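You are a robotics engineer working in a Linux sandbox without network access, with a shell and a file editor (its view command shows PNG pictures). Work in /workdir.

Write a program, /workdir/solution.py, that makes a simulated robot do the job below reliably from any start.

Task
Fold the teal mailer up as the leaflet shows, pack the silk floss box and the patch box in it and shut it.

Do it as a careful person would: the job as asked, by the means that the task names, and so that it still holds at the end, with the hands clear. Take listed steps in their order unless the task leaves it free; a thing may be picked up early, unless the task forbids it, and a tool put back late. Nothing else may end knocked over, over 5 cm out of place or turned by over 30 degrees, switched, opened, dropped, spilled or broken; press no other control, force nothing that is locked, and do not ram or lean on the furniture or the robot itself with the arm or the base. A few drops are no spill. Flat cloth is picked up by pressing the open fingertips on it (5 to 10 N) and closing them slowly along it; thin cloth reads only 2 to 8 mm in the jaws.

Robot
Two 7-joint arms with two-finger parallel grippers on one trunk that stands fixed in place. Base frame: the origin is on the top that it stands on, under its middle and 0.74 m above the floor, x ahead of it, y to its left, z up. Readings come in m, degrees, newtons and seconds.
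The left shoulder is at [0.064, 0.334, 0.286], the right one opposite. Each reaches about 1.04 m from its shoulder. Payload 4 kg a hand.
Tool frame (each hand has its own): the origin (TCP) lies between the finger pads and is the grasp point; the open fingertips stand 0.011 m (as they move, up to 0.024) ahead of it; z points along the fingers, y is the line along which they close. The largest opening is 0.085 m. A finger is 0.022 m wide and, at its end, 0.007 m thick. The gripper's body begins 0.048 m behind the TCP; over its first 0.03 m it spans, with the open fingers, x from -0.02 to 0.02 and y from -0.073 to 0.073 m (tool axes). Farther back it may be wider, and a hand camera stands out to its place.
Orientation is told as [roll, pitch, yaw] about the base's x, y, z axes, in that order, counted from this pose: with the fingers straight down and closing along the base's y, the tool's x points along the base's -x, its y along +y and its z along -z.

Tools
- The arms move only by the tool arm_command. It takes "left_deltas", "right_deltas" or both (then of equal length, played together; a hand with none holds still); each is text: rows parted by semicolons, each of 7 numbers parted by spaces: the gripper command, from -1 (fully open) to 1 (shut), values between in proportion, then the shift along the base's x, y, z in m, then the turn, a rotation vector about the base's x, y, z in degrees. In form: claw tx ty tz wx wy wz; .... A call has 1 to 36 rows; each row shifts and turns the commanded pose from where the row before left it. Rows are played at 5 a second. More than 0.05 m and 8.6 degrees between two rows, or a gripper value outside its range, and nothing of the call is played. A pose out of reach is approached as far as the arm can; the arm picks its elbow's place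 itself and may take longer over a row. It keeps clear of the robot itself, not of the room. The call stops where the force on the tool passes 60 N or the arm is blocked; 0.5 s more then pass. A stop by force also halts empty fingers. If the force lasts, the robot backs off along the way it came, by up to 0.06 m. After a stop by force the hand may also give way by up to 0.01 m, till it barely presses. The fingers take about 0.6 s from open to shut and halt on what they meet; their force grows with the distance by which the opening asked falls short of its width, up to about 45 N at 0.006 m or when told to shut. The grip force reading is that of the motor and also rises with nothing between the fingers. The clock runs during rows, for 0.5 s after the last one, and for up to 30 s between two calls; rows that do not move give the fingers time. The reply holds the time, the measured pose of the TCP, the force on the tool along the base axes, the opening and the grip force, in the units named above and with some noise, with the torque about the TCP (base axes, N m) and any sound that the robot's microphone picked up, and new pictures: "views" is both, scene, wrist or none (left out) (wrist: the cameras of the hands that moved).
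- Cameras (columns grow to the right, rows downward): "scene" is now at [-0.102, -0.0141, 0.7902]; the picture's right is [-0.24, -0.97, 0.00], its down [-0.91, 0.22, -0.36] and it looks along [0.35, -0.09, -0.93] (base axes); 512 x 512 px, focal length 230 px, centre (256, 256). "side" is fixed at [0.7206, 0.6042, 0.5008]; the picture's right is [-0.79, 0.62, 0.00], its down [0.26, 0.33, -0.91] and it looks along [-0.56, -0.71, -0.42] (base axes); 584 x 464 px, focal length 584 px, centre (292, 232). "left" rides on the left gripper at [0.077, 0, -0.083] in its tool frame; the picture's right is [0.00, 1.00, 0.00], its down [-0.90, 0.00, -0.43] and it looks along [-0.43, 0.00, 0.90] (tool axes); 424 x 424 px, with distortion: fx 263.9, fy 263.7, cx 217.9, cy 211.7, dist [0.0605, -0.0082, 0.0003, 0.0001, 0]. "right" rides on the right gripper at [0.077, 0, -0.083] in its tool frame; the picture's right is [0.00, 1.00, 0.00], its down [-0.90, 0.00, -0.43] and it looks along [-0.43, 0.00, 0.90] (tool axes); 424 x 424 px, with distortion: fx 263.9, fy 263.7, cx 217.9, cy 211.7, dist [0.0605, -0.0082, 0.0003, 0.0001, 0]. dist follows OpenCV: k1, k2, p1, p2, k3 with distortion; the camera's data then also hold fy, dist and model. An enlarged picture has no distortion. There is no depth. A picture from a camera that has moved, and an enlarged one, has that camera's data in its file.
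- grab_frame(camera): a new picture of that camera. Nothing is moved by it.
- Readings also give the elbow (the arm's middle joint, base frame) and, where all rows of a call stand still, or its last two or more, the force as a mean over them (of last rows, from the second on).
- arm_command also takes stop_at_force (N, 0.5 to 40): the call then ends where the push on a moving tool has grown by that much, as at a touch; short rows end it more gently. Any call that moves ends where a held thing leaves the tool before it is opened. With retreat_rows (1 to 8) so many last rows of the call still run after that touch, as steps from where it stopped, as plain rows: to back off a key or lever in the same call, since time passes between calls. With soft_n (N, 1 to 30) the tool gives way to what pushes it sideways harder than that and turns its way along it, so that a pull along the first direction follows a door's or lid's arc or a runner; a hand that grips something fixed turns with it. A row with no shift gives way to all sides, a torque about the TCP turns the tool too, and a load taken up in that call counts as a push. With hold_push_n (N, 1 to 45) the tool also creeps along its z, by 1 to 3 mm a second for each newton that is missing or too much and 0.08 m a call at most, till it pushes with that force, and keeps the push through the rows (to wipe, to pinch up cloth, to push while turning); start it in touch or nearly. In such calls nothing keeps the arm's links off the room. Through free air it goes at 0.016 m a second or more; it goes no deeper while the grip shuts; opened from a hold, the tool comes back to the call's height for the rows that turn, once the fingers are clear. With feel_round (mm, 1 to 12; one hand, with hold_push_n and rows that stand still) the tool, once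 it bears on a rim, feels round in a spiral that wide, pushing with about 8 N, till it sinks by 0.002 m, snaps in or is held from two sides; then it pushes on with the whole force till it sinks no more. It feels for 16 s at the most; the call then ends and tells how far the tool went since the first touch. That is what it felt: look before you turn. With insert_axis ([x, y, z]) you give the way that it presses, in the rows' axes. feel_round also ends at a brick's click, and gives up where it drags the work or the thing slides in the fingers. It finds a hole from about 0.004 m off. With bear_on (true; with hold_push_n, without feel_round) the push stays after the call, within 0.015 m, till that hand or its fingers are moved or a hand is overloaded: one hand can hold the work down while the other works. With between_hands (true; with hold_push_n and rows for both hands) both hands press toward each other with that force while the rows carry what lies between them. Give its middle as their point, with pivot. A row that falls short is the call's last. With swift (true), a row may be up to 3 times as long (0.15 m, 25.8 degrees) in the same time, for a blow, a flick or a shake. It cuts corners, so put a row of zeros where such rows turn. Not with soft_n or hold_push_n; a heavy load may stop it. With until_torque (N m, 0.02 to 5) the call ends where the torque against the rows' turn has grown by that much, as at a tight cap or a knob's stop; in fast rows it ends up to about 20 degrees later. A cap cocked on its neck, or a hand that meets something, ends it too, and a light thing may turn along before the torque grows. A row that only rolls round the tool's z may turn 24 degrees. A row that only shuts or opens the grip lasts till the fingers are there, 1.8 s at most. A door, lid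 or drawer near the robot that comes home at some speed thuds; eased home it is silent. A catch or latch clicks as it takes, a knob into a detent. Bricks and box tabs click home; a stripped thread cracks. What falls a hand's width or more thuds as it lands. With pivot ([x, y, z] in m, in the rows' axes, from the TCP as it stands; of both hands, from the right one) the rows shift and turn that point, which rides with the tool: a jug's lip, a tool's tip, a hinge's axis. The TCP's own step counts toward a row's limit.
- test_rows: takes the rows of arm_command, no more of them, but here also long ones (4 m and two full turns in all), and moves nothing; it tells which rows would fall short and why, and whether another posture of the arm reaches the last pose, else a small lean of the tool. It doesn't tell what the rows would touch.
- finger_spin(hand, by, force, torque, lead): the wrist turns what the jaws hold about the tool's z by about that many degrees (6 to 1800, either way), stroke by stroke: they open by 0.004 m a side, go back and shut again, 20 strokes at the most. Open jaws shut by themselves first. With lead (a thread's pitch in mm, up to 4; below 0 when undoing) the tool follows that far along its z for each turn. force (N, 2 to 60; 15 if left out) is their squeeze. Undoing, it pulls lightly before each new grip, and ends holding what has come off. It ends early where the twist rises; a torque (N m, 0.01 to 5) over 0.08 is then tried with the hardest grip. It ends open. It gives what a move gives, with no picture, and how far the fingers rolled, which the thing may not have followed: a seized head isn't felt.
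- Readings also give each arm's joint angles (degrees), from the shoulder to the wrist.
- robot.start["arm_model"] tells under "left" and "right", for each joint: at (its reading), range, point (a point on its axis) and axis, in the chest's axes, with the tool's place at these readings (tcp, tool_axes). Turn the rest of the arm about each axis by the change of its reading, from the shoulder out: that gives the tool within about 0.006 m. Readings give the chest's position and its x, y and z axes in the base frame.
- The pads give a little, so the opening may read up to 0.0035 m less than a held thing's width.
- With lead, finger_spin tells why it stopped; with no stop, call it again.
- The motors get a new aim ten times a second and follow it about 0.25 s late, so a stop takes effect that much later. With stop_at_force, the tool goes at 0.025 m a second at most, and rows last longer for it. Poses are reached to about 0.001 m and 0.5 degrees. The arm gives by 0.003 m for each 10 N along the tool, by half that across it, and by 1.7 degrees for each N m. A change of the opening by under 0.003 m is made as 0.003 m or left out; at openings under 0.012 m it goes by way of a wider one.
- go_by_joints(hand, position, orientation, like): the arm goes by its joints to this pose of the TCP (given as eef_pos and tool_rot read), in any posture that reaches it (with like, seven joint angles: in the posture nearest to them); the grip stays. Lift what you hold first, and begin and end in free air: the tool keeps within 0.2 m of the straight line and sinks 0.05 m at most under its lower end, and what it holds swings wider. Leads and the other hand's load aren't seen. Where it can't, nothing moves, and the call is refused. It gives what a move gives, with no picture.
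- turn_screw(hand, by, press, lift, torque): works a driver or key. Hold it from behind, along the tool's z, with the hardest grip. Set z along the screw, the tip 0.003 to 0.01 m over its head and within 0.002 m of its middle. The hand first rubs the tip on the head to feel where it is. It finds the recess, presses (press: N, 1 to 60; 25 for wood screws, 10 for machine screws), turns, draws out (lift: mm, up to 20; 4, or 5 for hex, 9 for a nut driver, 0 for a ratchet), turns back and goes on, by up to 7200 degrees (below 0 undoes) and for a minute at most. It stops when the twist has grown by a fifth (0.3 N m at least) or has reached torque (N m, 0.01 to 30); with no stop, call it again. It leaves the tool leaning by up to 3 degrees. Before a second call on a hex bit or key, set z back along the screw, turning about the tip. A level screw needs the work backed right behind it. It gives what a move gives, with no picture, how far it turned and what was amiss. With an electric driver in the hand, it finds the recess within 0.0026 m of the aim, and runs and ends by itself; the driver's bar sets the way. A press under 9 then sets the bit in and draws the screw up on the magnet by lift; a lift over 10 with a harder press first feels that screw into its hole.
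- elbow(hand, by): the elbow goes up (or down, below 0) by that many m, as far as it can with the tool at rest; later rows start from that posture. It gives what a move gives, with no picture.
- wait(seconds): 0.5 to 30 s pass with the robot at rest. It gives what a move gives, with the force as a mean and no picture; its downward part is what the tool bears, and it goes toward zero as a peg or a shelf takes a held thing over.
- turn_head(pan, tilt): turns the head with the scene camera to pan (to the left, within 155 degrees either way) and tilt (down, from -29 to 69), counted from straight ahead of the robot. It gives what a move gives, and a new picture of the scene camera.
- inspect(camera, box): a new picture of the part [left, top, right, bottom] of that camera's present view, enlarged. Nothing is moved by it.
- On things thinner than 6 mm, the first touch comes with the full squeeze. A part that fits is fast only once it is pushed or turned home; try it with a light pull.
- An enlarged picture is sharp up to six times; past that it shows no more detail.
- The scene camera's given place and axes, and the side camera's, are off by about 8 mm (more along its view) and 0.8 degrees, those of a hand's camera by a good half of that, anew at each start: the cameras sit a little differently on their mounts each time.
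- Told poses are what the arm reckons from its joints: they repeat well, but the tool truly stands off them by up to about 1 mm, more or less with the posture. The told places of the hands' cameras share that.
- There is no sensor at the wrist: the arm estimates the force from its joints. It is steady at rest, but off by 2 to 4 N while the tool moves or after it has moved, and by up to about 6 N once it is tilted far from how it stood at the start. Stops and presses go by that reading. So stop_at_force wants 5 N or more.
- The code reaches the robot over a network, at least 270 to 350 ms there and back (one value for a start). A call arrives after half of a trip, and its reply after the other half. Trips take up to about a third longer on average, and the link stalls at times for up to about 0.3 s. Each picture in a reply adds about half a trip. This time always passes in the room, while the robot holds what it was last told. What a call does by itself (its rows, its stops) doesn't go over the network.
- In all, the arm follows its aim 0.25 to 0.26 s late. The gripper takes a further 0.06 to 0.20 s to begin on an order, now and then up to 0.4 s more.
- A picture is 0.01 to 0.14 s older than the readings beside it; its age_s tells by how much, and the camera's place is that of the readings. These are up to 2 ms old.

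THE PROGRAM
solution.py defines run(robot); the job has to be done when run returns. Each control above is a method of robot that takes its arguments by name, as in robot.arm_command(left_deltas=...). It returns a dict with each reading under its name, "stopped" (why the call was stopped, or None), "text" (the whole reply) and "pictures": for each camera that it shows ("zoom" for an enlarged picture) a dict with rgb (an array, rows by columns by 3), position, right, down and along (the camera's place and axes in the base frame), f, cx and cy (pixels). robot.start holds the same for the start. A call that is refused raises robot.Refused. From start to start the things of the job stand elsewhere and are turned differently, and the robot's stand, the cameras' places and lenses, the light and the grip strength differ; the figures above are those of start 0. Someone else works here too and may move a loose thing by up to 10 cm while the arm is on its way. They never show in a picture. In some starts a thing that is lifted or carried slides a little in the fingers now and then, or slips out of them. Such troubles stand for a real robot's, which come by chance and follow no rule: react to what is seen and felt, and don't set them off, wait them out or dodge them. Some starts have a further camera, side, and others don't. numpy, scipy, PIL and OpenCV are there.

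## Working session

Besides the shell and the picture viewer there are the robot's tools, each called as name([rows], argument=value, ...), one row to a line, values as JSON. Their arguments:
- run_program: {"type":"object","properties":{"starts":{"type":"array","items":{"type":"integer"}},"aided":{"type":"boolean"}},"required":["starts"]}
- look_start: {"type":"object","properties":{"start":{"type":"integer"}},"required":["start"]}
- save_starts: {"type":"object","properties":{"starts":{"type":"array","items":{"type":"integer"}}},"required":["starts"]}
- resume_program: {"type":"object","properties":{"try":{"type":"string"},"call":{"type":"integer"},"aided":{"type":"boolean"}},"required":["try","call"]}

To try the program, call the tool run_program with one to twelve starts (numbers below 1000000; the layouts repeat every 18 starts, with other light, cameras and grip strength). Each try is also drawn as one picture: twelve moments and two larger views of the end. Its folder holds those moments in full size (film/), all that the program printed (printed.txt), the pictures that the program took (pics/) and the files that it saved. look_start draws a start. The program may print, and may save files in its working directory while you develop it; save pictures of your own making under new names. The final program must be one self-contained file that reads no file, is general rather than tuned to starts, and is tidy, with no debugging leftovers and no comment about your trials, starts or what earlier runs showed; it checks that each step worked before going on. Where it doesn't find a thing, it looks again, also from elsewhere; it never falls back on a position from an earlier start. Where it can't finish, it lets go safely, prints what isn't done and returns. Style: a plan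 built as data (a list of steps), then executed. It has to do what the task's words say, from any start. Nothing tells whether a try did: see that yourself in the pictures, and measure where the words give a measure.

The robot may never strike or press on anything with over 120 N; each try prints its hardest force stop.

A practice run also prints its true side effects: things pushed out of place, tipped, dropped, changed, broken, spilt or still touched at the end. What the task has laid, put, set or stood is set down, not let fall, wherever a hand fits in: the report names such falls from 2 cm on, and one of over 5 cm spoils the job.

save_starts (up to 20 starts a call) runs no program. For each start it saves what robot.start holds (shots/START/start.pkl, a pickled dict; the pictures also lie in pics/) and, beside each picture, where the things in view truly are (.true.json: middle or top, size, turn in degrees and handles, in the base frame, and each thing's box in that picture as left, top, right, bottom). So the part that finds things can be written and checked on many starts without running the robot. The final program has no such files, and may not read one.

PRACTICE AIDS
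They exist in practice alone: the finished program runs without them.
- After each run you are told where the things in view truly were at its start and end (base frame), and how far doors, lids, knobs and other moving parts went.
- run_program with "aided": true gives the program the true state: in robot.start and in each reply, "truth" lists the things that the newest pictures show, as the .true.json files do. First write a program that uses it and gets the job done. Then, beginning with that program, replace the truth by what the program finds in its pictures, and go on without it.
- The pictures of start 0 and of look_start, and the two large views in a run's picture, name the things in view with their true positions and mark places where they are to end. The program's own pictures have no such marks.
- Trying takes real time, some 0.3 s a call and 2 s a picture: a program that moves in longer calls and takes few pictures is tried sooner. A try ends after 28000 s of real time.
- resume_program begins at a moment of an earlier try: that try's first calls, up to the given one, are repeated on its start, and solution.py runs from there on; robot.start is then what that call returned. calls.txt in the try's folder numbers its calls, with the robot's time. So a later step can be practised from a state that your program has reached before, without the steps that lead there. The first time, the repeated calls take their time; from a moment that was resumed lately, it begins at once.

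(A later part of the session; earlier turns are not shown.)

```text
truly, parts that move: teal mailer right front ear turns from 90 (shut) to 0 (open) degrees: -0 at the start, -42.7 to 169.4 on the way, 89.4 at the end; teal mailer front wall turns from 90 (shut) to 0 (open) degrees: 0 at the start, 0 to 150.2 on the way, 89.1 at the end; teal mailer right wall top turns from 90 (shut) to 0 (open) degrees: -0 at the start, -0 to 94.8 on the way, 94.4 at the end; teal mailer right outer wall turns from 90 (shut) to 0 (open) degrees: -0 at the start, -0.1 to 90.7 on the way, 89.5 at the end; teal mailer right inner wall turns from 90 (shut) to 0 (open) degrees: -0 at the start, -0 to 108.5 on the way, 84.9 at the end; teal mailer left front ear turns from 90 (shut) to 0 (open) degrees: -0 at the start, -42.7 to 162.8 on the way, 89.4 at the end; teal mailer right back ear turns from 90 (shut) to 0 (open) degrees: 0 at the start, -24.3 to 162.5 on the way, 89.4 at the end; teal mailer left lid wing turns from 90 (shut) to 0 (open) degrees: 0 at the start, 0 to 172 on the way, 101 at the end
the mailer is folded, packed and shut

start 209: the program ran to its end; ended at 1344 s after 555 calls; force stops 0; side effects: none; picture: runs/111_start209/film.png
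truly, at the start (base frame, m): teal mailer middle [0.154, 0.148, 0.002], turned 73.0 degrees; silk floss box middle [0.248, -0.195, 0.008], turned -2.0 degrees; teal mailer inside top [0.15, 0.149, 0.003], turned 73.0 degrees; patch box middle [0.047, 0.554, 0.008], turned 35.0 degrees; teal mailer front wall middle [0.226, 0.126, 0.002], turned to 0.0 degrees (shut 90.0, open 0.0); teal mailer left front ear middle [0.196, 0.031, 0.002], turned to -0.0 degrees (shut 90.0, open 0.0); teal mailer right front ear middle [0.254, 0.223, 0.002], turned to -0.0 degrees (shut 90.0, open 0.0); teal mailer right inner wall middle [0.205, 0.316, 0.002], turned to -0.0 degrees (shut 90.0, open 0.0); teal mailer left outer wall middle [0.121, 0.041, 0.002], turned to -0.0 degrees (shut 90.0, open 0.0); teal mailer right wall top middle [0.196, 0.286, 0.002], turned to -0.0 degrees (shut 90.0, open 0.0); teal mailer left wall top middle [0.112, 0.011, 0.002], turned to -0.0 degrees (shut 90.0, open 0.0); teal mailer left inner wall middle [0.103, -0.019, 0.002], turned to -0.0 degrees (shut 90.0, open 0.0); teal mailer right outer wall middle [0.187, 0.255, 0.002], turned to -0.0 degrees (shut 90.0, open 0.0); teal mailer left back ear middle [0.053, 0.074, 0.002], turned to 0.0 degrees (shut 90.0, open 0.0); teal mailer back wall middle [0.081, 0.17, 0.002], turned to -0.0 degrees (shut 90.0, open 0.0); teal mailer right back ear middle [0.112, 0.266, 0.002], turned to 0.0 degrees (shut 90.0, open 0.0)
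truly, at the end (base frame, m): teal mailer middle [0.194, -0.062, 0.002], turned 117.0 degrees; silk floss box middle [0.194, -0.062, 0.011], turned -61.0 degrees; teal mailer inside top [0.191, -0.064, 0.003], turned 117.0 degrees; patch box middle [0.193, -0.065, 0.027], turned -63.0 degrees; teal mailer left wall top middle [0.231, -0.133, 0.058], turned to 94.5 degrees (shut 90.0, open 0.0); teal mailer left lid wing middle [0.224, -0.123, 0.036], turned to 101.1 degrees (shut 90.0, open 0.0); teal mailer left outer wall middle [0.232, -0.136, 0.03], turned to 89.5 degrees (shut 90.0, open 0.0); teal mailer left inner wall middle [0.229, -0.13, 0.03], turned to 84.7 degrees (shut 90.0, open 0.0); teal mailer left front ear middle [0.255, -0.121, 0.029], turned to 89.4 degrees (shut 90.0, open 0.0); teal mailer lid middle [0.194, -0.062, 0.056], turned to 91.5 degrees (shut 90.0, open 0.0); teal mailer left back ear middle [0.207, -0.145, 0.028], turned to 89.4 degrees (shut 90.0, open 0.0); teal mailer front wall middle [0.237, -0.04, 0.03], turned to 89.2 degrees (shut 90.0, open 0.0); teal mailer tuck flap middle [0.234, -0.042, 0.029], turned to 88.0 degrees (shut 90.0, open 0.0); teal mailer back wall middle [0.152, -0.083, 0.03], turned to 91.3 degrees (shut 90.0, open 0.0); teal mailer right wall top middle [0.158, 0.009, 0.058], turned to 94.4 degrees (shut 90.0, open 0.0); teal mailer right front ear middle [0.182, 0.022, 0.029], turned to 89.4 degrees (shut 90.0, open 0.0)
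truly, parts that move: teal mailer front wall turns from 90 (shut) to 0 (open) degrees: 0 at the start, 0 to 150.3 on the way, 89.2 at the end; teal mailer left front ear turns from 90 (shut) to 0 (open) degrees: -0 at the start, -43.1 to 171.3 on the way, 89.4 at the end; teal mailer right front ear turns from 90 (shut) to 0 (open) degrees: -0 at the start, -43.1 to 162.9 on the way, 89.4 at the end; teal mailer right inner wall turns from 90 (shut) to 0 (open) degrees: -0 at the start, -0 to 109.7 on the way, 84.9 at the end; teal mailer left outer wall turns from 90 (shut) to 0 (open) degrees: -0 at the start, -0.1 to 90.5 on the way, 89.5 at the end; teal mailer right wall top turns from 90 (shut) to 0 (open) degrees: -0 at the start, -0 to 94.8 on the way, 94.4 at the end; teal mailer left wall top turns from 90 (shut) to 0 (open) degrees: -0 at the start, -0 to 94.8 on the way, 94.5 at the end; teal mailer left inner wall turns from 90 (shut) to 0 (open) degrees: -0 at the start, -0 to 108.8 on the way, 84.7 at the end
trouble with the step 'pack the silk floss box': the left hand was stopped: stopped in row 8 (left hand): the held thing left the tool; the commanded pose is now the measured one
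the mailer is folded, packed and shut

start 210: the program ran to its end; ended at 1247 s after 532 calls; force stops 0; side effects: none; picture: runs/111_start210/film.png
truly, at the start (base frame, m): teal mailer middle [0.161, -0.068, 0.002], turned -121.0 degrees; silk floss box middle [0.189, 0.223, 0.008], turned -108.0 degrees; teal mailer inside top [0.164, -0.07, 0.003], turned -121.0 degrees; patch box middle [0.171, -0.306, 0.008], turned -159.0 degrees; mailer leaflet middle [0.521, -0.097, 0.133], turned -93.0 degrees; teal mailer left lid wing middle [0.337, -0.065, 0.002], turned to 0.0 degrees (shut 90.0, open 0.0); teal mailer left back ear middle [0.276, -0.02, 0.002], turned to 0.0 degrees (shut 90.0, open 0.0); carded pouch middle [0.531, -0.582, 0.026], turned -87.0 degrees; teal mailer left inner wall middle [0.25, 0.082, 0.002], turned to -0.0 degrees (shut 90.0, open 0.0); teal mailer left wall top middle [0.234, 0.056, 0.002], turned to -0.0 degrees (shut 90.0, open 0.0); ribbon reel middle [0.59, 0.098, 0.531], turned -85.0 degrees; carded pouch middle [0.531, -0.581, 0.009], turned -91.0 degrees; ribbon reel middle [0.59, -0.271, 0.531], turned -96.0 degrees; teal mailer left outer wall middle [0.218, 0.028, 0.002], turned to -0.0 degrees (shut 90.0, open 0.0); teal mailer tuck flap middle [0.351, -0.181, 0.002], turned to -0.0 degrees (shut 90.0, open 0.0); bead pot middle [0.573, 0.29, 0.031], turned -83.0 degrees
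truly, at the end (base frame, m): teal mailer middle [0.191, 0.059, 0.002], turned 62.0 degrees; silk floss box middle [0.19, 0.057, 0.011], turned 59.0 degrees; teal mailer inside top [0.188, 0.061, 0.003], turned 62.0 degrees; patch box middle [0.19, 0.062, 0.027], turned 62.0 degrees; teal mailer right wall top middle [0.229, 0.13, 0.058], turned to 94.2 degrees (shut 90.0, open 0.0); teal mailer right lid wing middle [0.222, 0.12, 0.036], turned to 101.1 degrees (shut 90.0, open 0.0); teal mailer right outer wall middle [0.23, 0.133, 0.03], turned to 89.5 degrees (shut 90.0, open 0.0); teal mailer right inner wall middle [0.227, 0.127, 0.03], turned to 85.0 degrees (shut 90.0, open 0.0); teal mailer right back ear middle [0.205, 0.143, 0.028], turned to 89.4 degrees (shut 90.0, open 0.0); teal mailer lid middle [0.191, 0.06, 0.056], turned to 91.5 degrees (shut 90.0, open 0.0); teal mailer front wall middle [0.233, 0.037, 0.03], turned to 89.2 degrees (shut 90.0, open 0.0); teal mailer tuck flap middle [0.231, 0.038, 0.029], turned to 88.0 degrees (shut 90.0, open 0.0); teal mailer back wall middle [0.15, 0.081, 0.03], turned to 91.3 degrees (shut 90.0, open 0.0); teal mailer left wall top middle [0.153, -0.011, 0.058], turned to 94.1 degrees (shut 90.0, open 0.0); teal mailer left front ear middle [0.178, -0.024, 0.029], turned to 89.4 degrees (shut 90.0, open 0.0); mailer leaflet middle [0.521, -0.097, 0.133], turned -93.0 degrees
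truly, parts that move: teal mailer left lid wing turns from 90 (shut) to 0 (open) degrees: 0 at the start, 0 to 172 on the way, 101 at the end; teal mailer left back ear turns from 90 (shut) to 0 (open) degrees: 0 at the start, -23.1 to 163.6 on the way, 89.4 at the end; teal mailer left inner wall turns from 90 (shut) to 0 (open) degrees: -0 at the start, -0 to 109.5 on the way, 85.2 at the end; teal mailer left wall top turns from 90 (shut) to 0 (open) degrees: -0 at the start, -1 to 94.8 on the way, 94.1 at the end; teal mailer left outer wall turns from 90 (shut) to 0 (open) degrees: -0 at the start, -0.1 to 90.5 on the way, 89.5 at the end; teal mailer tuck flap turns from 90 (shut) to 0 (open) degrees: -0 at the start, -0 to 114.5 on the way, 88 at the end; teal mailer left front ear turns from 90 (shut) to 0 (open) degrees: -0 at the start, -44.3 to 162 on the way, 89.4 at the end; teal mailer back wall turns from 90 (shut) to 0 (open) degrees: -0 at the start, -0.1 to 146.1 on the way, 91.3 at the end
the mailer is folded, packed and shut

start 211: the program ran to its end; ended at 1340 s after 591 calls; force stops 0; side effects: none; picture: runs/111_start211/film.png
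truly, at the start (base frame, m): teal mailer middle [0.154, 0.119, 0.002], turned 139.0 degrees; silk floss box middle [0.139, -0.146, 0.008], turned -159.0 degrees; teal mailer inside top [0.151, 0.116, 0.003], turned 139.0 degrees; patch box middle [0.197, 0.439, 0.008], turned -103.0 degrees; teal mailer left front ear middle [0.278, 0.108, 0.002], turned to -0.0 degrees (shut 90.0, open 0.0); teal mailer left inner wall middle [0.285, 0.003, 0.002], turned to -0.0 degrees (shut 90.0, open 0.0); teal mailer left wall top middle [0.261, 0.024, 0.002], turned to -0.0 degrees (shut 90.0, open 0.0); teal mailer left outer wall middle [0.237, 0.045, 0.002], turned to -0.0 degrees (shut 90.0, open 0.0); teal mailer front wall middle [0.204, 0.176, 0.002], turned to 0.0 degrees (shut 90.0, open 0.0); teal mailer left back ear middle [0.179, -0.003, 0.002], turned to 0.0 degrees (shut 90.0, open 0.0)
truly, at the end (base frame, m): teal mailer middle [0.191, 0.059, 0.002], turned 64.0 degrees; silk floss box middle [0.192, 0.058, 0.011], turned -117.0 degrees; teal mailer inside top [0.187, 0.061, 0.003], turned 64.0 degrees; patch box middle [0.19, 0.059, 0.027], turned -117.0 degrees; teal mailer right wall top middle [0.226, 0.131, 0.058], turned to 94.0 degrees (shut 90.0, open 0.0); teal mailer right lid wing middle [0.219, 0.121, 0.036], turned to 100.9 degrees (shut 90.0, open 0.0); teal mailer right outer wall middle [0.227, 0.134, 0.03], turned to 89.5 degrees (shut 90.0, open 0.0); teal mailer right inner wall middle [0.224, 0.128, 0.03], turned to 85.2 degrees (shut 90.0, open 0.0); teal mailer right front ear middle [0.251, 0.119, 0.029], turned to 89.4 degrees (shut 90.0, open 0.0); teal mailer right back ear middle [0.202, 0.143, 0.028], turned to 89.4 degrees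 (shut 90.0, open 0.0); teal mailer lid middle [0.191, 0.059, 0.056], turned to 91.5 degrees (shut 90.0, open 0.0); teal mailer front wall middle [0.234, 0.038, 0.03], turned to 89.1 degrees (shut 90.0, open 0.0); teal mailer tuck flap middle [0.231, 0.039, 0.029], turned to 88.0 degrees (shut 90.0, open 0.0); teal mailer back wall middle [0.149, 0.08, 0.03], turned to 91.3 degrees (shut 90.0, open 0.0); teal mailer left wall top middle [0.156, -0.013, 0.058], turned to 94.6 degrees (shut 90.0, open 0.0); teal mailer left front ear middle [0.18, -0.025, 0.029], turned to 89.4 degrees (shut 90.0, open 0.0)
truly, parts that move: teal mailer left front ear turns from 90 (shut) to 0 (open) degrees: -0 at the start, -42.8 to 165.4 on the way, 89.4 at the end; teal mailer left inner wall turns from 90 (shut) to 0 (open) degrees: -0 at the start, -0 to 109.1 on the way, 84.7 at the end; teal mailer left wall top turns from 90 (shut) to 0 (open) degrees: -0 at the start, -1 to 94.8 on the way, 94.6 at the end; teal mailer left outer wall turns from 90 (shut) to 0 (open) degrees: -0 at the start, -0.1 to 90.5 on the way, 89.5 at the end; teal mailer front wall turns from 90 (shut) to 0 (open) degrees: 0 at the start, -0.1 to 150.3 on the way, 89.1 at the end; teal mailer left back ear turns from 90 (shut) to 0 (open) degrees: 0 at the start, -21.2 to 161.2 on the way, 89.4 at the end; teal mailer back wall turns from 90 (shut) to 0 (open) degrees: -0 at the start, -0.1 to 145.4 on the way, 91.3 at the end; teal mailer left lid wing turns from 90 (shut) to 0 (open) degrees: 0 at the start, 0 to 172 on the way, 100.9 at the end
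the mailer is folded, packed and shut
```

View /workdir/runs/111_start209/film.png

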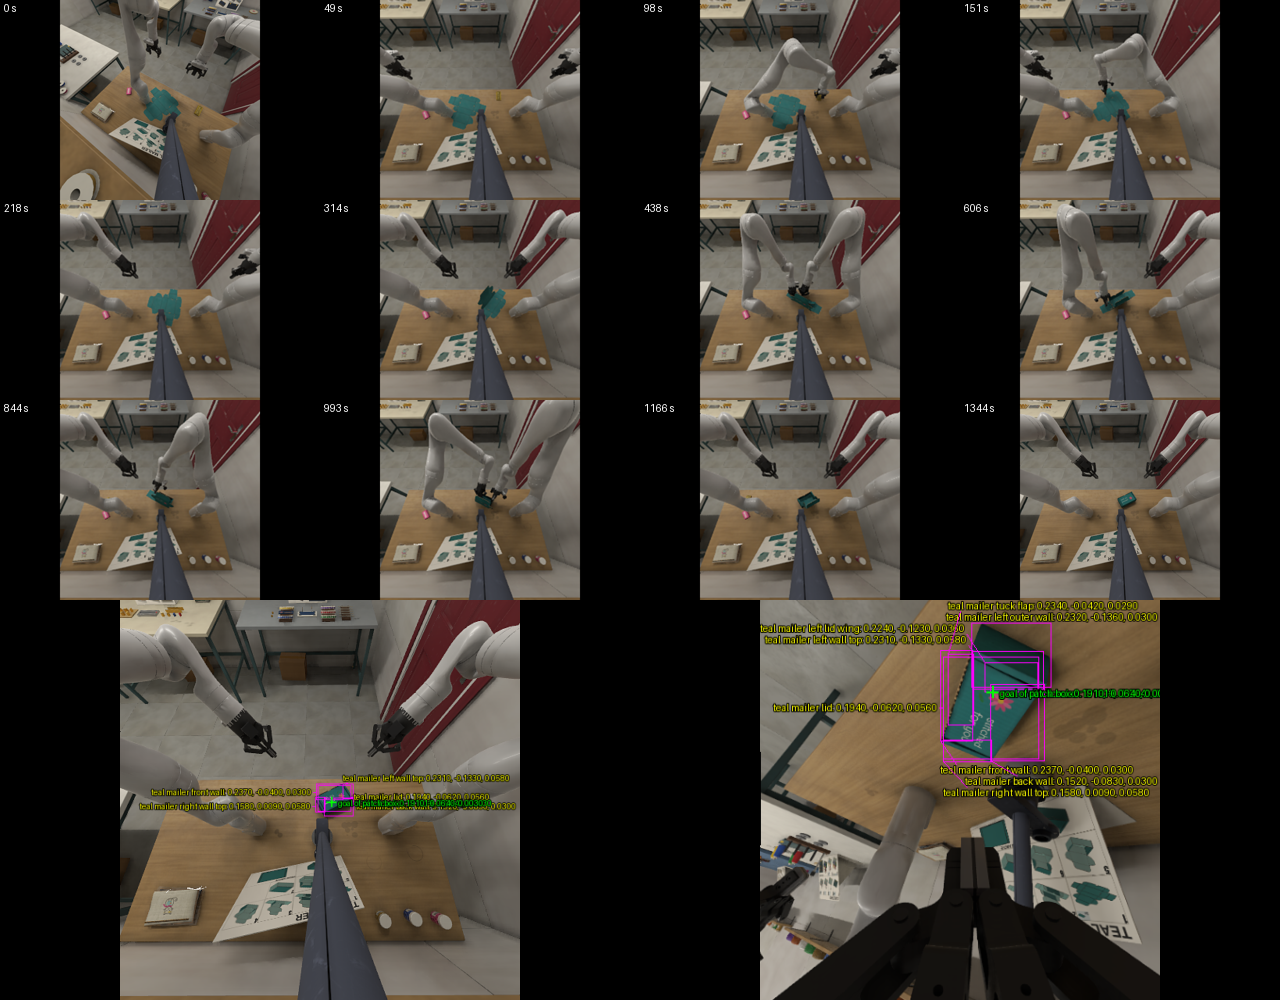

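```bash
cd /workdir; cmp solution.py old/final_111.py && echo same; head -24 solution.py; grep -n -i 'open(\|pickle\|truth\|dbg\|trial\|start [0-9]\|runs/\|todo\|imread\|np.load' solution.py; grep -n '^import\|^from' solution.py | wc -l
```

```text
same
"""Fold the teal mailer as its leaflet shows, pack the two boxes in it and shut it.

Lengths are in metres and angles in degrees.  The mailer's own frame has its origin on the
table under the middle of its floor, x along its length and y from the front wall to the lid.
"""
import itertools
import re
from collections import namedtuple
from contextlib import contextmanager
from functools import cached_property, partial

import cv2
import numpy as np
from scipy.spatial.distance import cdist
from scipy.spatial.transform import Rotation

# ---------------------------------------------------------------- geometry

X, Y, UP = np.eye(3)
LEVEL = np.zeros(3)


class Failure(Exception):
    """A step could not be carried out."""
9
```

run_program(starts=[212,213,214,215,216,217])

```text
start 212: the program ran to its end; ended at 1325 s after 552 calls; force stops 0; side effects: none; picture: runs/112_start212/film.png
truly, at the start (base frame, m): teal mailer middle [0.204, 0.042, 0.002], turned -176.0 degrees; silk floss box middle [0.192, 0.253, 0.008], turned -159.0 degrees; teal mailer inside top [0.204, 0.038, 0.003], turned -176.0 degrees; patch box middle [0.035, -0.21, 0.008], turned -172.0 degrees; bead pot middle [0.573, 0.29, 0.031], turned -83.0 degrees; ribbon reel middle [0.59, -0.079, 0.531], turned -90.0 degrees; sequin pot middle [0.568, 0.41, 0.031], turned -104.0 degrees; mailer leaflet middle [0.511, -0.187, 0.133], turned -88.0 degrees; ribbon reel middle [0.59, 0.098, 0.531], turned -85.0 degrees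; teal mailer left back ear middle [0.309, -0.026, 0.002], turned to 0.0 degrees (shut 90.0, open 0.0); teal mailer left lid wing middle [0.306, -0.102, 0.002], turned to 0.0 degrees (shut 90.0, open 0.0); teal mailer left inner wall middle [0.379, 0.053, 0.002], turned to -0.0 degrees (shut 90.0, open 0.0); teal mailer left wall top middle [0.348, 0.051, 0.002], turned to -0.0 degrees (shut 90.0, open 0.0); teal mailer left outer wall middle [0.316, 0.049, 0.002], turned to -0.0 degrees (shut 90.0, open 0.0); bead pot middle [0.577, 0.52, 0.031], turned -85.0 degrees; teal mailer back wall middle [0.209, -0.034, 0.002], turned to -0.0 degrees (shut 90.0, open 0.0)
truly, at the end (base frame, m): teal mailer middle [0.189, 0.061, 0.002], turned 62.0 degrees; silk floss box middle [0.187, 0.058, 0.011], turned 60.0 degrees; patch box middle [0.188, 0.06, 0.027], turned 62.0 degrees; teal mailer right wall top middle [0.227, 0.132, 0.058], turned to 94.4 degrees (shut 90.0, open 0.0); teal mailer right lid wing middle [0.22, 0.122, 0.036], turned to 100.9 degrees (shut 90.0, open 0.0); teal mailer right outer wall middle [0.229, 0.134, 0.03], turned to 89.5 degrees (shut 90.0, open 0.0); teal mailer right inner wall middle [0.226, 0.128, 0.03], turned to 84.9 degrees (shut 90.0, open 0.0); teal mailer lid middle [0.189, 0.061, 0.056], turned to 91.5 degrees (shut 90.0, open 0.0); teal mailer front wall middle [0.231, 0.038, 0.03], turned to 89.3 degrees (shut 90.0, open 0.0); teal mailer tuck flap middle [0.229, 0.04, 0.029], turned to 88.0 degrees (shut 90.0, open 0.0); teal mailer back wall middle [0.148, 0.083, 0.03], turned to 91.2 degrees (shut 90.0, open 0.0); mailer leaflet middle [0.511, -0.187, 0.133], turned -88.0 degrees; teal mailer left wall top middle [0.151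, -0.01, 0.058], turned to 94.3 degrees (shut 90.0, open 0.0); teal mailer left front ear middle [0.175, -0.023, 0.029], turned to 89.4 degrees (shut 90.0, open 0.0); teal mailer left lid wing middle [0.156, 0.002, 0.036], turned to 101.1 degrees (shut 90.0, open 0.0); teal mailer left outer wall middle [0.15, -0.013, 0.03], turned to 89.5 degrees (shut 90.0, open 0.0)
truly, parts that move: teal mailer left back ear turns from 90 (shut) to 0 (open) degrees: 0 at the start, -23.6 to 163.2 on the way, 89.4 at the end; teal mailer left lid wing turns from 90 (shut) to 0 (open) degrees: 0 at the start, 0 to 172 on the way, 101.1 at the end; teal mailer left inner wall turns from 90 (shut) to 0 (open) degrees: -0 at the start, -0 to 109.5 on the way, 84.9 at the end; teal mailer left wall top turns from 90 (shut) to 0 (open) degrees: -0 at the start, -0.9 to 94.8 on the way, 94.3 at the end; teal mailer left outer wall turns from 90 (shut) to 0 (open) degrees: -0 at the start, -0.1 to 90.5 on the way, 89.5 at the end; teal mailer back wall turns from 90 (shut) to 0 (open) degrees: -0 at the start, -0.1 to 146.3 on the way, 91.2 at the end; teal mailer left front ear turns from 90 (shut) to 0 (open) degrees: -0 at the start, -44.9 to 162.7 on the way, 89.4 at the end; teal mailer lid turns from 90 (shut) to 0 (open) degrees: -0 at the start, -71.3 to 91.5 on the way, 91.5 at the end
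trouble with the step 'raise a side wall': the hands cannot both reach the mailer
the mailer is folded, packed and shut

start 213: the program ran to its end; ended at 1316 s after 547 calls; force stops 0; side effects: none; picture: runs/112_start213/film.png
truly, at the start (base frame, m): teal mailer middle [0.146, -0.089, 0.002], turned 171.0 degrees; silk floss box middle [0.091, 0.117, 0.008], turned -119.0 degrees; teal mailer inside top [0.146, -0.093, 0.003], turned 171.0 degrees; patch box middle [0.07, -0.55, 0.008], turned 1.0 degrees; mailer leaflet middle [0.453, -0.246, 0.133], turned -109.0 degrees; teal mailer left inner wall middle [0.319, -0.115, 0.002], turned to -0.0 degrees (shut 90.0, open 0.0); teal mailer left wall top middle [0.289, -0.11, 0.002], turned to -0.0 degrees (shut 90.0, open 0.0); teal mailer left front ear middle [0.257, -0.03, 0.002], turned to -0.0 degrees (shut 90.0, open 0.0); teal mailer left outer wall middle [0.257, -0.105, 0.002], turned to -0.0 degrees (shut 90.0, open 0.0); teal mailer left back ear middle [0.235, -0.177, 0.002], turned to 0.0 degrees (shut 90.0, open 0.0); ribbon reel middle [0.59, -0.102, 0.531], turned -85.0 degrees; bead pot middle [0.573, 0.09, 0.031], turned -83.0 degrees; teal mailer front wall middle [0.158, -0.014, 0.002], turned to 0.0 degrees (shut 90.0, open 0.0); teal mailer left lid wing middle [0.215, -0.251, 0.002], turned to 0.0 degrees (shut 90.0, open 0.0); teal mailer back wall middle [0.135, -0.164, 0.002], turned to -0.0 degrees (shut 90.0, open 0.0); ribbon reel middle [0.59, -0.279, 0.531], turned -90.0 degrees
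truly, at the end (base frame, m): teal mailer middle [0.189, 0.062, 0.002], turned 62.0 degrees; silk floss box middle [0.189, 0.059, 0.011], turned -120.0 degrees; teal mailer inside top [0.186, 0.064, 0.003], turned 62.0 degrees; patch box middle [0.189, 0.062, 0.027], turned 62.0 degrees; teal mailer right wall top middle [0.228, 0.132, 0.058], turned to 94.3 degrees (shut 90.0, open 0.0); teal mailer right lid wing middle [0.221, 0.122, 0.036], turned to 101.0 degrees (shut 90.0, open 0.0); teal mailer right outer wall middle [0.229, 0.135, 0.03], turned to 89.5 degrees (shut 90.0, open 0.0); teal mailer right inner wall middle [0.226, 0.129, 0.03], turned to 84.9 degrees (shut 90.0, open 0.0); teal mailer right front ear middle [0.252, 0.119, 0.029], turned to 89.4 degrees (shut 90.0, open 0.0); teal mailer right back ear middle [0.204, 0.145, 0.028], turned to 89.4 degrees (shut 90.0, open 0.0); teal mailer lid middle [0.189, 0.062, 0.056], turned to 91.5 degrees (shut 90.0, open 0.0); mailer leaflet middle [0.453, -0.246, 0.133], turned -109.0 degrees; teal mailer front wall middle [0.232, 0.039, 0.03], turned to 89.2 degrees (shut 90.0, open 0.0); teal mailer tuck flap middle [0.229, 0.04, 0.029], turned to 88.0 degrees (shut 90.0, open 0.0); teal mailer back wall middle [0.148, 0.084, 0.03], turned to 91.3 degrees (shut 90.0, open 0.0); teal mailer left wall top middle [0.151, -0.009, 0.058], turned to 94.4 degrees (shut 90.0, open 0.0)
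truly, parts that move: teal mailer left inner wall turns from 90 (shut) to 0 (open) degrees: -0 at the start, -0 to 108.9 on the way, 84.8 at the end; teal mailer left wall top turns from 90 (shut) to 0 (open) degrees: -0 at the start, -0.9 to 94.8 on the way, 94.4 at the end; teal mailer left front ear turns from 90 (shut) to 0 (open) degrees: -0 at the start, -44.1 to 163 on the way, 89.4 at the end; teal mailer left outer wall turns from 90 (shut) to 0 (open) degrees: -0 at the start, -0.1 to 90.5 on the way, 89.5 at the end; teal mailer left back ear turns from 90 (shut) to 0 (open) degrees: 0 at the start, -23.8 to 162.4 on the way, 89.4 at the end; teal mailer front wall turns from 90 (shut) to 0 (open) degrees: 0 at the start, 0 to 150.6 on the way, 89.2 at the end; teal mailer left lid wing turns from 90 (shut) to 0 (open) degrees: 0 at the start, 0 to 172 on the way, 101 at the end; teal mailer back wall turns from 90 (shut) to 0 (open) degrees: -0 at the start, -0.1 to 146.3 on the way, 91.3 at the end
trouble with the step 'raise a side wall': the hands cannot both reach the mailer
the mailer is folded, packed and shut

start 214: the program ran to its end; ended at 1401 s after 581 calls; force stops 0; side effects: none; picture: runs/112_start214/film.png
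truly, at the start (base frame, m): teal mailer middle [0.129, 0.148, 0.002], turned 144.0 degrees; silk floss box middle [0.131, -0.163, 0.008], turned 113.0 degrees; teal mailer inside top [0.126, 0.145, 0.003], turned 144.0 degrees; patch box middle [0.204, 0.369, 0.008], turned -79.0 degrees; teal mailer left inner wall middle [0.27, 0.045, 0.002], turned to -0.0 degrees (shut 90.0, open 0.0); teal mailer left wall top middle [0.245, 0.063, 0.002], turned to -0.0 degrees (shut 90.0, open 0.0); teal mailer left outer wall middle [0.219, 0.082, 0.002], turned to -0.0 degrees (shut 90.0, open 0.0); teal mailer left front ear middle [0.254, 0.149, 0.002], turned to -0.0 degrees (shut 90.0, open 0.0); teal mailer left back ear middle [0.166, 0.029, 0.002], turned to 0.0 degrees (shut 90.0, open 0.0); teal mailer left lid wing middle [0.115, -0.028, 0.002], turned to 0.0 degrees (shut 90.0, open 0.0); teal mailer front wall middle [0.173, 0.209, 0.002], turned to 0.0 degrees (shut 90.0, open 0.0); teal mailer back wall middle [0.084, 0.087, 0.002], turned to -0.0 degrees (shut 90.0, open 0.0); teal mailer lid middle [0.04, 0.027, 0.002], turned to -0.0 degrees (shut 90.0, open 0.0); teal mailer right front ear middle [0.092, 0.268, 0.002], turned to -0.0 degrees (shut 90.0, open 0.0); teal mailer tuck flap middle [-0.002, -0.03, 0.002], turned to -0.0 degrees (shut 90.0, open 0.0)
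truly, at the end (base frame, m): teal mailer middle [0.194, 0.06, 0.002], turned 63.0 degrees; silk floss box middle [0.193, 0.059, 0.011], turned 61.0 degrees; teal mailer inside top [0.19, 0.062, 0.003], turned 63.0 degrees; patch box middle [0.192, 0.06, 0.027], turned 63.0 degrees; teal mailer right wall top middle [0.23, 0.132, 0.058], turned to 94.3 degrees (shut 90.0, open 0.0); teal mailer right lid wing middle [0.223, 0.122, 0.036], turned to 101.0 degrees (shut 90.0, open 0.0); teal mailer right outer wall middle [0.232, 0.135, 0.03], turned to 89.5 degrees (shut 90.0, open 0.0); teal mailer right inner wall middle [0.228, 0.129, 0.03], turned to 85.0 degrees (shut 90.0, open 0.0); teal mailer right front ear middle [0.254, 0.119, 0.029], turned to 89.4 degrees (shut 90.0, open 0.0); teal mailer right back ear middle [0.206, 0.144, 0.028], turned to 89.4 degrees (shut 90.0, open 0.0); teal mailer lid middle [0.193, 0.061, 0.056], turned to 91.5 degrees (shut 90.0, open 0.0); teal mailer front wall middle [0.236, 0.039, 0.03], turned to 89.1 degrees (shut 90.0, open 0.0); teal mailer tuck flap middle [0.234, 0.04, 0.029], turned to 88.0 degrees (shut 90.0, open 0.0); teal mailer back wall middle [0.152, 0.082, 0.03], turned to 91.3 degrees (shut 90.0, open 0.0); teal mailer left wall top middle [0.157, -0.011, 0.058], turned to 94.4 degrees (shut 90.0, open 0.0); teal mailer left front ear middle [0.182, -0.023, 0.029], turned to 89.4 degrees (shut 90.0, open 0.0)
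truly, parts that move: teal mailer left inner wall turns from 90 (shut) to 0 (open) degrees: -0 at the start, -0.1 to 109.2 on the way, 84.9 at the end; teal mailer left wall top turns from 90 (shut) to 0 (open) degrees: -0 at the start, -0.9 to 94.9 on the way, 94.4 at the end; teal mailer left outer wall turns from 90 (shut) to 0 (open) degrees: -0 at the start, -0.1 to 90.5 on the way, 89.5 at the end; teal mailer left front ear turns from 90 (shut) to 0 (open) degrees: -0 at the start, -44.8 to 162.7 on the way, 89.4 at the end; teal mailer left back ear turns from 90 (shut) to 0 (open) degrees: 0 at the start, -26.6 to 165.2 on the way, 89.4 at the end; teal mailer left lid wing turns from 90 (shut) to 0 (open) degrees: 0 at the start, 0 to 172 on the way, 101 at the end; teal mailer front wall turns from 90 (shut) to 0 (open) degrees: 0 at the start, 0 to 150.8 on the way, 89.1 at the end; teal mailer back wall turns from 90 (shut) to 0 (open) degrees: -0 at the start, -0.1 to 147.3 on the way, 91.3 at the end
the mailer is folded, packed and shut

start 215: the program ran to its end; ended at 1435 s after 605 calls; force stops 0; side effects: none; picture: runs/112_start215/film.png
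truly, at the start (base frame, m): teal mailer middle [0.073, -0.18, 0.002], turned -93.0 degrees; silk floss box middle [0.26, 0.013, 0.008], turned 13.0 degrees; teal mailer inside top [0.077, -0.181, 0.003], turned -93.0 degrees; patch box middle [0.196, -0.396, 0.008], turned 70.0 degrees; mailer leaflet middle [0.521, -0.078, 0.133], turned -89.0 degrees; teal mailer left lid wing middle [0.228, -0.095, 0.002], turned to 0.0 degrees (shut 90.0, open 0.0); ribbon reel middle [0.59, -0.002, 0.531], turned -85.0 degrees; teal mailer tuck flap middle [0.294, -0.191, 0.002], turned to -0.0 degrees (shut 90.0, open 0.0); teal mailer left back ear middle [0.152, -0.084, 0.002], turned to 0.0 degrees (shut 90.0, open 0.0); teal mailer lid middle [0.223, -0.188, 0.002], turned to -0.0 degrees (shut 90.0, open 0.0); carded pouch middle [0.531, -0.682, 0.026], turned -87.0 degrees; bead pot middle [0.573, 0.19, 0.031], turned -83.0 degrees; ribbon reel middle [0.59, -0.179, 0.531], turned -90.0 degrees; carded pouch middle [0.531, -0.681, 0.009], turned -91.0 degrees; teal mailer back wall middle [0.149, -0.184, 0.002], turned to -0.0 degrees (shut 90.0, open 0.0); teal mailer left inner wall middle [0.081, -0.006, 0.002], turned to -0.0 degrees (shut 90.0, open 0.0)
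truly, at the end (base frame, m): teal mailer middle [0.184, -0.062, 0.002], turned 123.0 degrees; silk floss box middle [0.183, -0.062, 0.011], turned -60.0 degrees; teal mailer inside top [0.181, -0.064, 0.003], turned 123.0 degrees; patch box middle [0.181, -0.062, 0.027], turned 123.0 degrees; teal mailer left wall top middle [0.227, -0.129, 0.058], turned to 94.2 degrees (shut 90.0, open 0.0); teal mailer left lid wing middle [0.22, -0.12, 0.036], turned to 101.0 degrees (shut 90.0, open 0.0); teal mailer left outer wall middle [0.229, -0.132, 0.03], turned to 89.5 degrees (shut 90.0, open 0.0); teal mailer left inner wall middle [0.225, -0.126, 0.03], turned to 85.1 degrees (shut 90.0, open 0.0); teal mailer left front ear middle [0.25, -0.114, 0.029], turned to 89.4 degrees (shut 90.0, open 0.0); teal mailer lid middle [0.184, -0.062, 0.056], turned to 91.5 degrees (shut 90.0, open 0.0); teal mailer back wall middle [0.145, -0.087, 0.03], turned to 91.3 degrees (shut 90.0, open 0.0); teal mailer front wall middle [0.224, -0.036, 0.03], turned to 89.2 degrees (shut 90.0, open 0.0); teal mailer tuck flap middle [0.222, -0.038, 0.029], turned to 88.0 degrees (shut 90.0, open 0.0); teal mailer right wall top middle [0.141, 0.006, 0.058], turned to 94.6 degrees (shut 90.0, open 0.0); teal mailer right front ear middle [0.164, 0.02, 0.029], turned to 89.4 degrees (shut 90.0, open 0.0); teal mailer right lid wing middle [0.146, -0.005, 0.036], turned to 100.9 degrees (shut 90.0, open 0.0)
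truly, parts that move: teal mailer left lid wing turns from 90 (shut) to 0 (open) degrees: 0 at the start, 0 to 172 on the way, 101 at the end; teal mailer tuck flap turns from 90 (shut) to 0 (open) degrees: -0 at the start, -0 to 113.7 on the way, 88 at the end; teal mailer left back ear turns from 90 (shut) to 0 (open) degrees: 0 at the start, -24 to 163.9 on the way, 89.4 at the end; teal mailer lid turns from 90 (shut) to 0 (open) degrees: -0 at the start, -70.4 to 91.5 on the way, 91.5 at the end; teal mailer back wall turns from 90 (shut) to 0 (open) degrees: -0 at the start, -0.1 to 146.4 on the way, 91.3 at the end; teal mailer left inner wall turns from 90 (shut) to 0 (open) degrees: -0 at the start, -0 to 108 on the way, 85.1 at the end; teal mailer left wall top turns from 90 (shut) to 0 (open) degrees: -0 at the start, -0 to 95 on the way, 94.2 at the end; teal mailer right lid wing turns from 90 (shut) to 0 (open) degrees: 0 at the start, 0 to 172 on the way, 100.9 at the end
the mailer is folded, packed and shut

start 216: the program ran to its end; ended at 1316 s after 547 calls; force stops 0; side effects: none; picture: runs/112_start216/film.png
truly, at the start (base frame, m): teal mailer middle [0.137, -0.084, 0.002], turned 110.0 degrees; silk floss box middle [0.19, -0.372, 0.008], turned -155.0 degrees; teal mailer inside top [0.134, -0.085, 0.003], turned 110.0 degrees; patch box middle [0.172, 0.259, 0.008], turned 173.0 degrees; teal mailer front wall middle [0.208, -0.058, 0.002], turned to 0.0 degrees (shut 90.0, open 0.0); teal mailer left front ear middle [0.242, -0.152, 0.002], turned to -0.0 degrees (shut 90.0, open 0.0); teal mailer right front ear middle [0.172, 0.036, 0.002], turned to -0.0 degrees (shut 90.0, open 0.0); teal mailer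 left outer wall middle [0.176, -0.189, 0.002], turned to -0.0 degrees (shut 90.0, open 0.0); teal mailer left wall top middle [0.187, -0.219, 0.002], turned to -0.0 degrees (shut 90.0, open 0.0); teal mailer right outer wall middle [0.098, 0.021, 0.002], turned to -0.0 degrees (shut 90.0, open 0.0); teal mailer left inner wall middle [0.198, -0.248, 0.002], turned to -0.0 degrees (shut 90.0, open 0.0); teal mailer right wall top middle [0.087, 0.051, 0.002], turned to -0.0 degrees (shut 90.0, open 0.0); teal mailer right inner wall middle [0.077, 0.08, 0.002], turned to -0.0 degrees (shut 90.0, open 0.0); teal mailer back wall middle [0.066, -0.11, 0.002], turned to -0.0 degrees (shut 90.0, open 0.0); teal mailer left back ear middle [0.102, -0.204, 0.002], turned to 0.0 degrees (shut 90.0, open 0.0); teal mailer right back ear middle [0.033, -0.016, 0.002], turned to 0.0 degrees (shut 90.0, open 0.0)
truly, at the end (base frame, m): teal mailer middle [0.193, 0.061, 0.002], turned 64.0 degrees; silk floss box middle [0.191, 0.055, 0.011], turned -118.0 degrees; teal mailer inside top [0.19, 0.063, 0.003], turned 64.0 degrees; patch box middle [0.192, 0.061, 0.027], turned -116.0 degrees; teal mailer right wall top middle [0.229, 0.133, 0.058], turned to 94.5 degrees (shut 90.0, open 0.0); teal mailer right lid wing middle [0.222, 0.123, 0.036], turned to 101.1 degrees (shut 90.0, open 0.0); teal mailer right outer wall middle [0.23, 0.136, 0.03], turned to 89.5 degrees (shut 90.0, open 0.0); teal mailer right inner wall middle [0.227, 0.13, 0.03], turned to 84.8 degrees (shut 90.0, open 0.0); teal mailer right front ear middle [0.253, 0.121, 0.029], turned to 89.4 degrees (shut 90.0, open 0.0); teal mailer lid middle [0.193, 0.061, 0.056], turned to 91.5 degrees (shut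 90.0, open 0.0); teal mailer right back ear middle [0.205, 0.145, 0.028], turned to 89.4 degrees (shut 90.0, open 0.0); teal mailer front wall middle [0.236, 0.04, 0.03], turned to 89.3 degrees (shut 90.0, open 0.0); teal mailer tuck flap middle [0.234, 0.041, 0.029], turned to 88.0 degrees (shut 90.0, open 0.0); teal mailer back wall middle [0.151, 0.082, 0.03], turned to 91.2 degrees (shut 90.0, open 0.0); teal mailer left wall top middle [0.158, -0.011, 0.058], turned to 94.4 degrees (shut 90.0, open 0.0); teal mailer left front ear middle [0.183, -0.023, 0.029], turned to 89.4 degrees (shut 90.0, open 0.0)
truly, parts that move: teal mailer front wall turns from 90 (shut) to 0 (open) degrees: 0 at the start, 0 to 150.8 on the way, 89.3 at the end; teal mailer left front ear turns from 90 (shut) to 0 (open) degrees: -0 at the start, -44.9 to 161.4 on the way, 89.4 at the end; teal mailer right front ear turns from 90 (shut) to 0 (open) degrees: -0 at the start, -44.9 to 172 on the way, 89.4 at the end; teal mailer left outer wall turns from 90 (shut) to 0 (open) degrees: -0 at the start, -0.1 to 90.5 on the way, 89.5 at the end; teal mailer left wall top turns from 90 (shut) to 0 (open) degrees: -0 at the start, -0 to 94.8 on the way, 94.4 at the end; teal mailer right outer wall turns from 90 (shut) to 0 (open) degrees: -0 at the start, -0.1 to 90.5 on the way, 89.5 at the end; teal mailer left inner wall turns from 90 (shut) to 0 (open) degrees: -0 at the start, -0 to 109.2 on the way, 84.9 at the end; teal mailer right wall top turns from 90 (shut) to 0 (open) degrees: -0 at the start, -0 to 95.3 on the way, 94.5 at the end
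trouble with the step 'clear the patch box out of the way': the patch box is not in the hand
the mailer is folded, packed and shut

start 217: the program ran to its end; ended at 300 s after 137 calls; force stops 0; side effects: none; picture: runs/112_start217/film.png
truly, at the start (base frame, m): teal mailer middle [0.194, -0.116, 0.002], turned -154.0 degrees; silk floss box middle [0.138, -0.557, 0.008], turned 18.0 degrees; teal mailer inside top [0.196, -0.119, 0.003], turned -154.0 degrees; patch box middle [0.18, 0.09, 0.008], turned 57.0 degrees; teal mailer left inner wall middle [0.351, -0.039, 0.002], turned to -0.0 degrees (shut 90.0, open 0.0); teal mailer left wall top middle [0.323, -0.053, 0.002], turned to -0.0 degrees (shut 90.0, open 0.0); teal mailer left outer wall middle [0.295, -0.067, 0.002], turned to -0.0 degrees (shut 90.0, open 0.0); teal mailer left back ear middle [0.317, -0.138, 0.002], turned to 0.0 degrees (shut 90.0, open 0.0); teal mailer left front ear middle [0.252, -0.005, 0.002], turned to -0.0 degrees (shut 90.0, open 0.0); teal mailer left lid wing middle [0.344, -0.21, 0.002], turned to 0.0 degrees (shut 90.0, open 0.0); teal mailer back wall middle [0.228, -0.184, 0.002], turned to -0.0 degrees (shut 90.0, open 0.0); teal mailer front wall middle [0.161, -0.048, 0.002], turned to 0.0 degrees (shut 90.0, open 0.0); teal mailer lid middle [0.261, -0.251, 0.002], turned to -0.0 degrees (shut 90.0, open 0.0); teal mailer tuck flap middle [0.292, -0.314, 0.002], turned to -0.0 degrees (shut 90.0, open 0.0); teal mailer right back ear middle [0.137, -0.227, 0.002], turned to 0.0 degrees (shut 90.0, open 0.0); teal mailer right outer wall middle [0.094, -0.165, 0.002], turned to -0.0 degrees (shut 90.0, open 0.0)
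truly, at the end (base frame, m): teal mailer middle [0.147, 0.146, 0.002], turned -144.0 degrees; silk floss box middle [0.138, -0.557, 0.008], turned 18.0 degrees; teal mailer inside top [0.149, 0.143, 0.003], turned -144.0 degrees; patch box middle [0.182, -0.677, 0.008], turned 57.0 degrees; teal mailer tuck flap middle [0.22, 0.046, 0.155], turned to 25.7 degrees (shut 90.0, open 0.0); teal mailer left lid wing middle [0.28, 0.12, 0.09], turned to 0.4 degrees (shut 90.0, open 0.0); teal mailer lid middle [0.205, 0.066, 0.09], turned to 1.2 degrees (shut 90.0, open 0.0); teal mailer left back ear middle [0.264, 0.156, 0.025], turned to 0.5 degrees (shut 90.0, open 0.0); teal mailer back wall middle [0.183, 0.096, 0.026], turned to 58.9 degrees (shut 90.0, open 0.0); teal mailer right lid wing middle [0.13, 0.011, 0.09], turned to 0.3 degrees (shut 90.0, open 0.0); teal mailer left outer wall middle [0.237, 0.212, 0.002], turned to -0.0 degrees (shut 90.0, open 0.0); teal mailer left wall top middle [0.263, 0.231, 0.002], turned to -1.0 degrees (shut 90.0, open 0.0); teal mailer left inner wall middle [0.288, 0.249, 0.002], turned to 1.0 degrees (shut 90.0, open 0.0); teal mailer left front ear middle [0.184, 0.266, 0.002], turned to 0.3 degrees (shut 90.0, open 0.0); teal mailer front wall middle [0.102, 0.207, 0.002], turned to 0.3 degrees (shut 90.0, open 0.0); teal mailer right back ear middle [0.101, 0.038, 0.025], turned to 0.5 degrees (shut 90.0, open 0.0)
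truly, parts that move: teal mailer left inner wall turns from 90 (shut) to 0 (open) degrees: -0 at the start, -0 to 1.1 on the way, 1 at the end; teal mailer left wall top turns from 90 (shut) to 0 (open) degrees: -0 at the start, -1 to -0 on the way, -1 at the end; teal mailer left outer wall turns from 90 (shut) to 0 (open) degrees: -0 at the start, -0.1 to 0.1 on the way, -0 at the end; teal mailer left back ear turns from 90 (shut) to 0 (open) degrees: 0 at the start, 0 to 0.5 on the way, 0.5 at the end; teal mailer left front ear turns from 90 (shut) to 0 (open) degrees: -0 at the start, -0 to 0.3 on the way, 0.3 at the end; teal mailer left lid wing turns from 90 (shut) to 0 (open) degrees: 0 at the start, 0 to 0.4 on the way, 0.4 at the end; teal mailer back wall turns from 90 (shut) to 0 (open) degrees: -0 at the start, -0.1 to 124.4 on the way, 58.9 at the end; teal mailer front wall turns from 90 (shut) to 0 (open) degrees: 0 at the start, 0 to 0.3 on the way, 0.3 at the end
stopped: the mailer is not to be seen standing on the table; not done: swing the lid up, crease the back wall, lift the front wall, crease the front wall, fold a back ear in, fold a front ear in, stand the front wall straight, stand the back wall straight, lift an inner wall, raise a side wall, roll a side wall in and lock it, fold a wing of the lid in, crease the tuck flap, pack the silk floss box, pack the patch box, shut the lid
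```

```bash
cd /workdir && ls && cmp solution.py old/final_111.py && echo same && ls runs/112_start217 && tail -20 runs/112_start217/printed.txt && ls runs/112_start217/pics | tail -20 && tail -20 runs/112_start217/calls.txt | cut -c1-200
```

```text
dev
dl.sh
dt.sh
final.sh
last.sh
lg.sh
log.txt
mk.sh
mkx.sh
old
pics
runs
shots
show.py
sm.sh
solution.py
src
start0
v
same
calls.txt
film
film.png
pics
printed.txt
solution.py
stopped: the mailer is not to be seen standing on the table; not done: swing the lid up, crease the back wall, lift the front wall, crease the front wall, fold a back ear in, fold a front ear in, stand the front wall straight, stand the back wall straight, lift an inner wall, raise a side wall, roll a side wall in and lock it, fold a wing of the lid in, crease the tuck flap, pack the silk floss box, pack the patch box, shut the lid
156_zoom.json
156_zoom.png
157_zoom.json
157_zoom.png
158_zoom.json
158_zoom.png
159_zoom.json
159_zoom.png
160_zoom.json
160_zoom.png
161_zoom.json
161_zoom.png
162_zoom.json
162_zoom.png
163_zoom.json
163_zoom.png
164_zoom.json
164_zoom.png
165_zoom.json
165_zoom.png
118 271.6 s arm_command
119 273.6 s arm_command
120 275.1 s arm_command
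121 277.5 s arm_command
122 277.8 s inspect
123 278.4 s inspect
124 279.0 s inspect
125 283.2 s inspect
126 284.4 s inspect
127 284.9 s inspect
128 285.5 s inspect
129 288.2 s inspect
130 289.5 s inspect
131 290.0 s inspect
132 290.6 s inspect
133 293.9 s inspect
134 295.0 s inspect
135 295.5 s inspect
136 296.0 s inspect
137 299.6 s inspect
```

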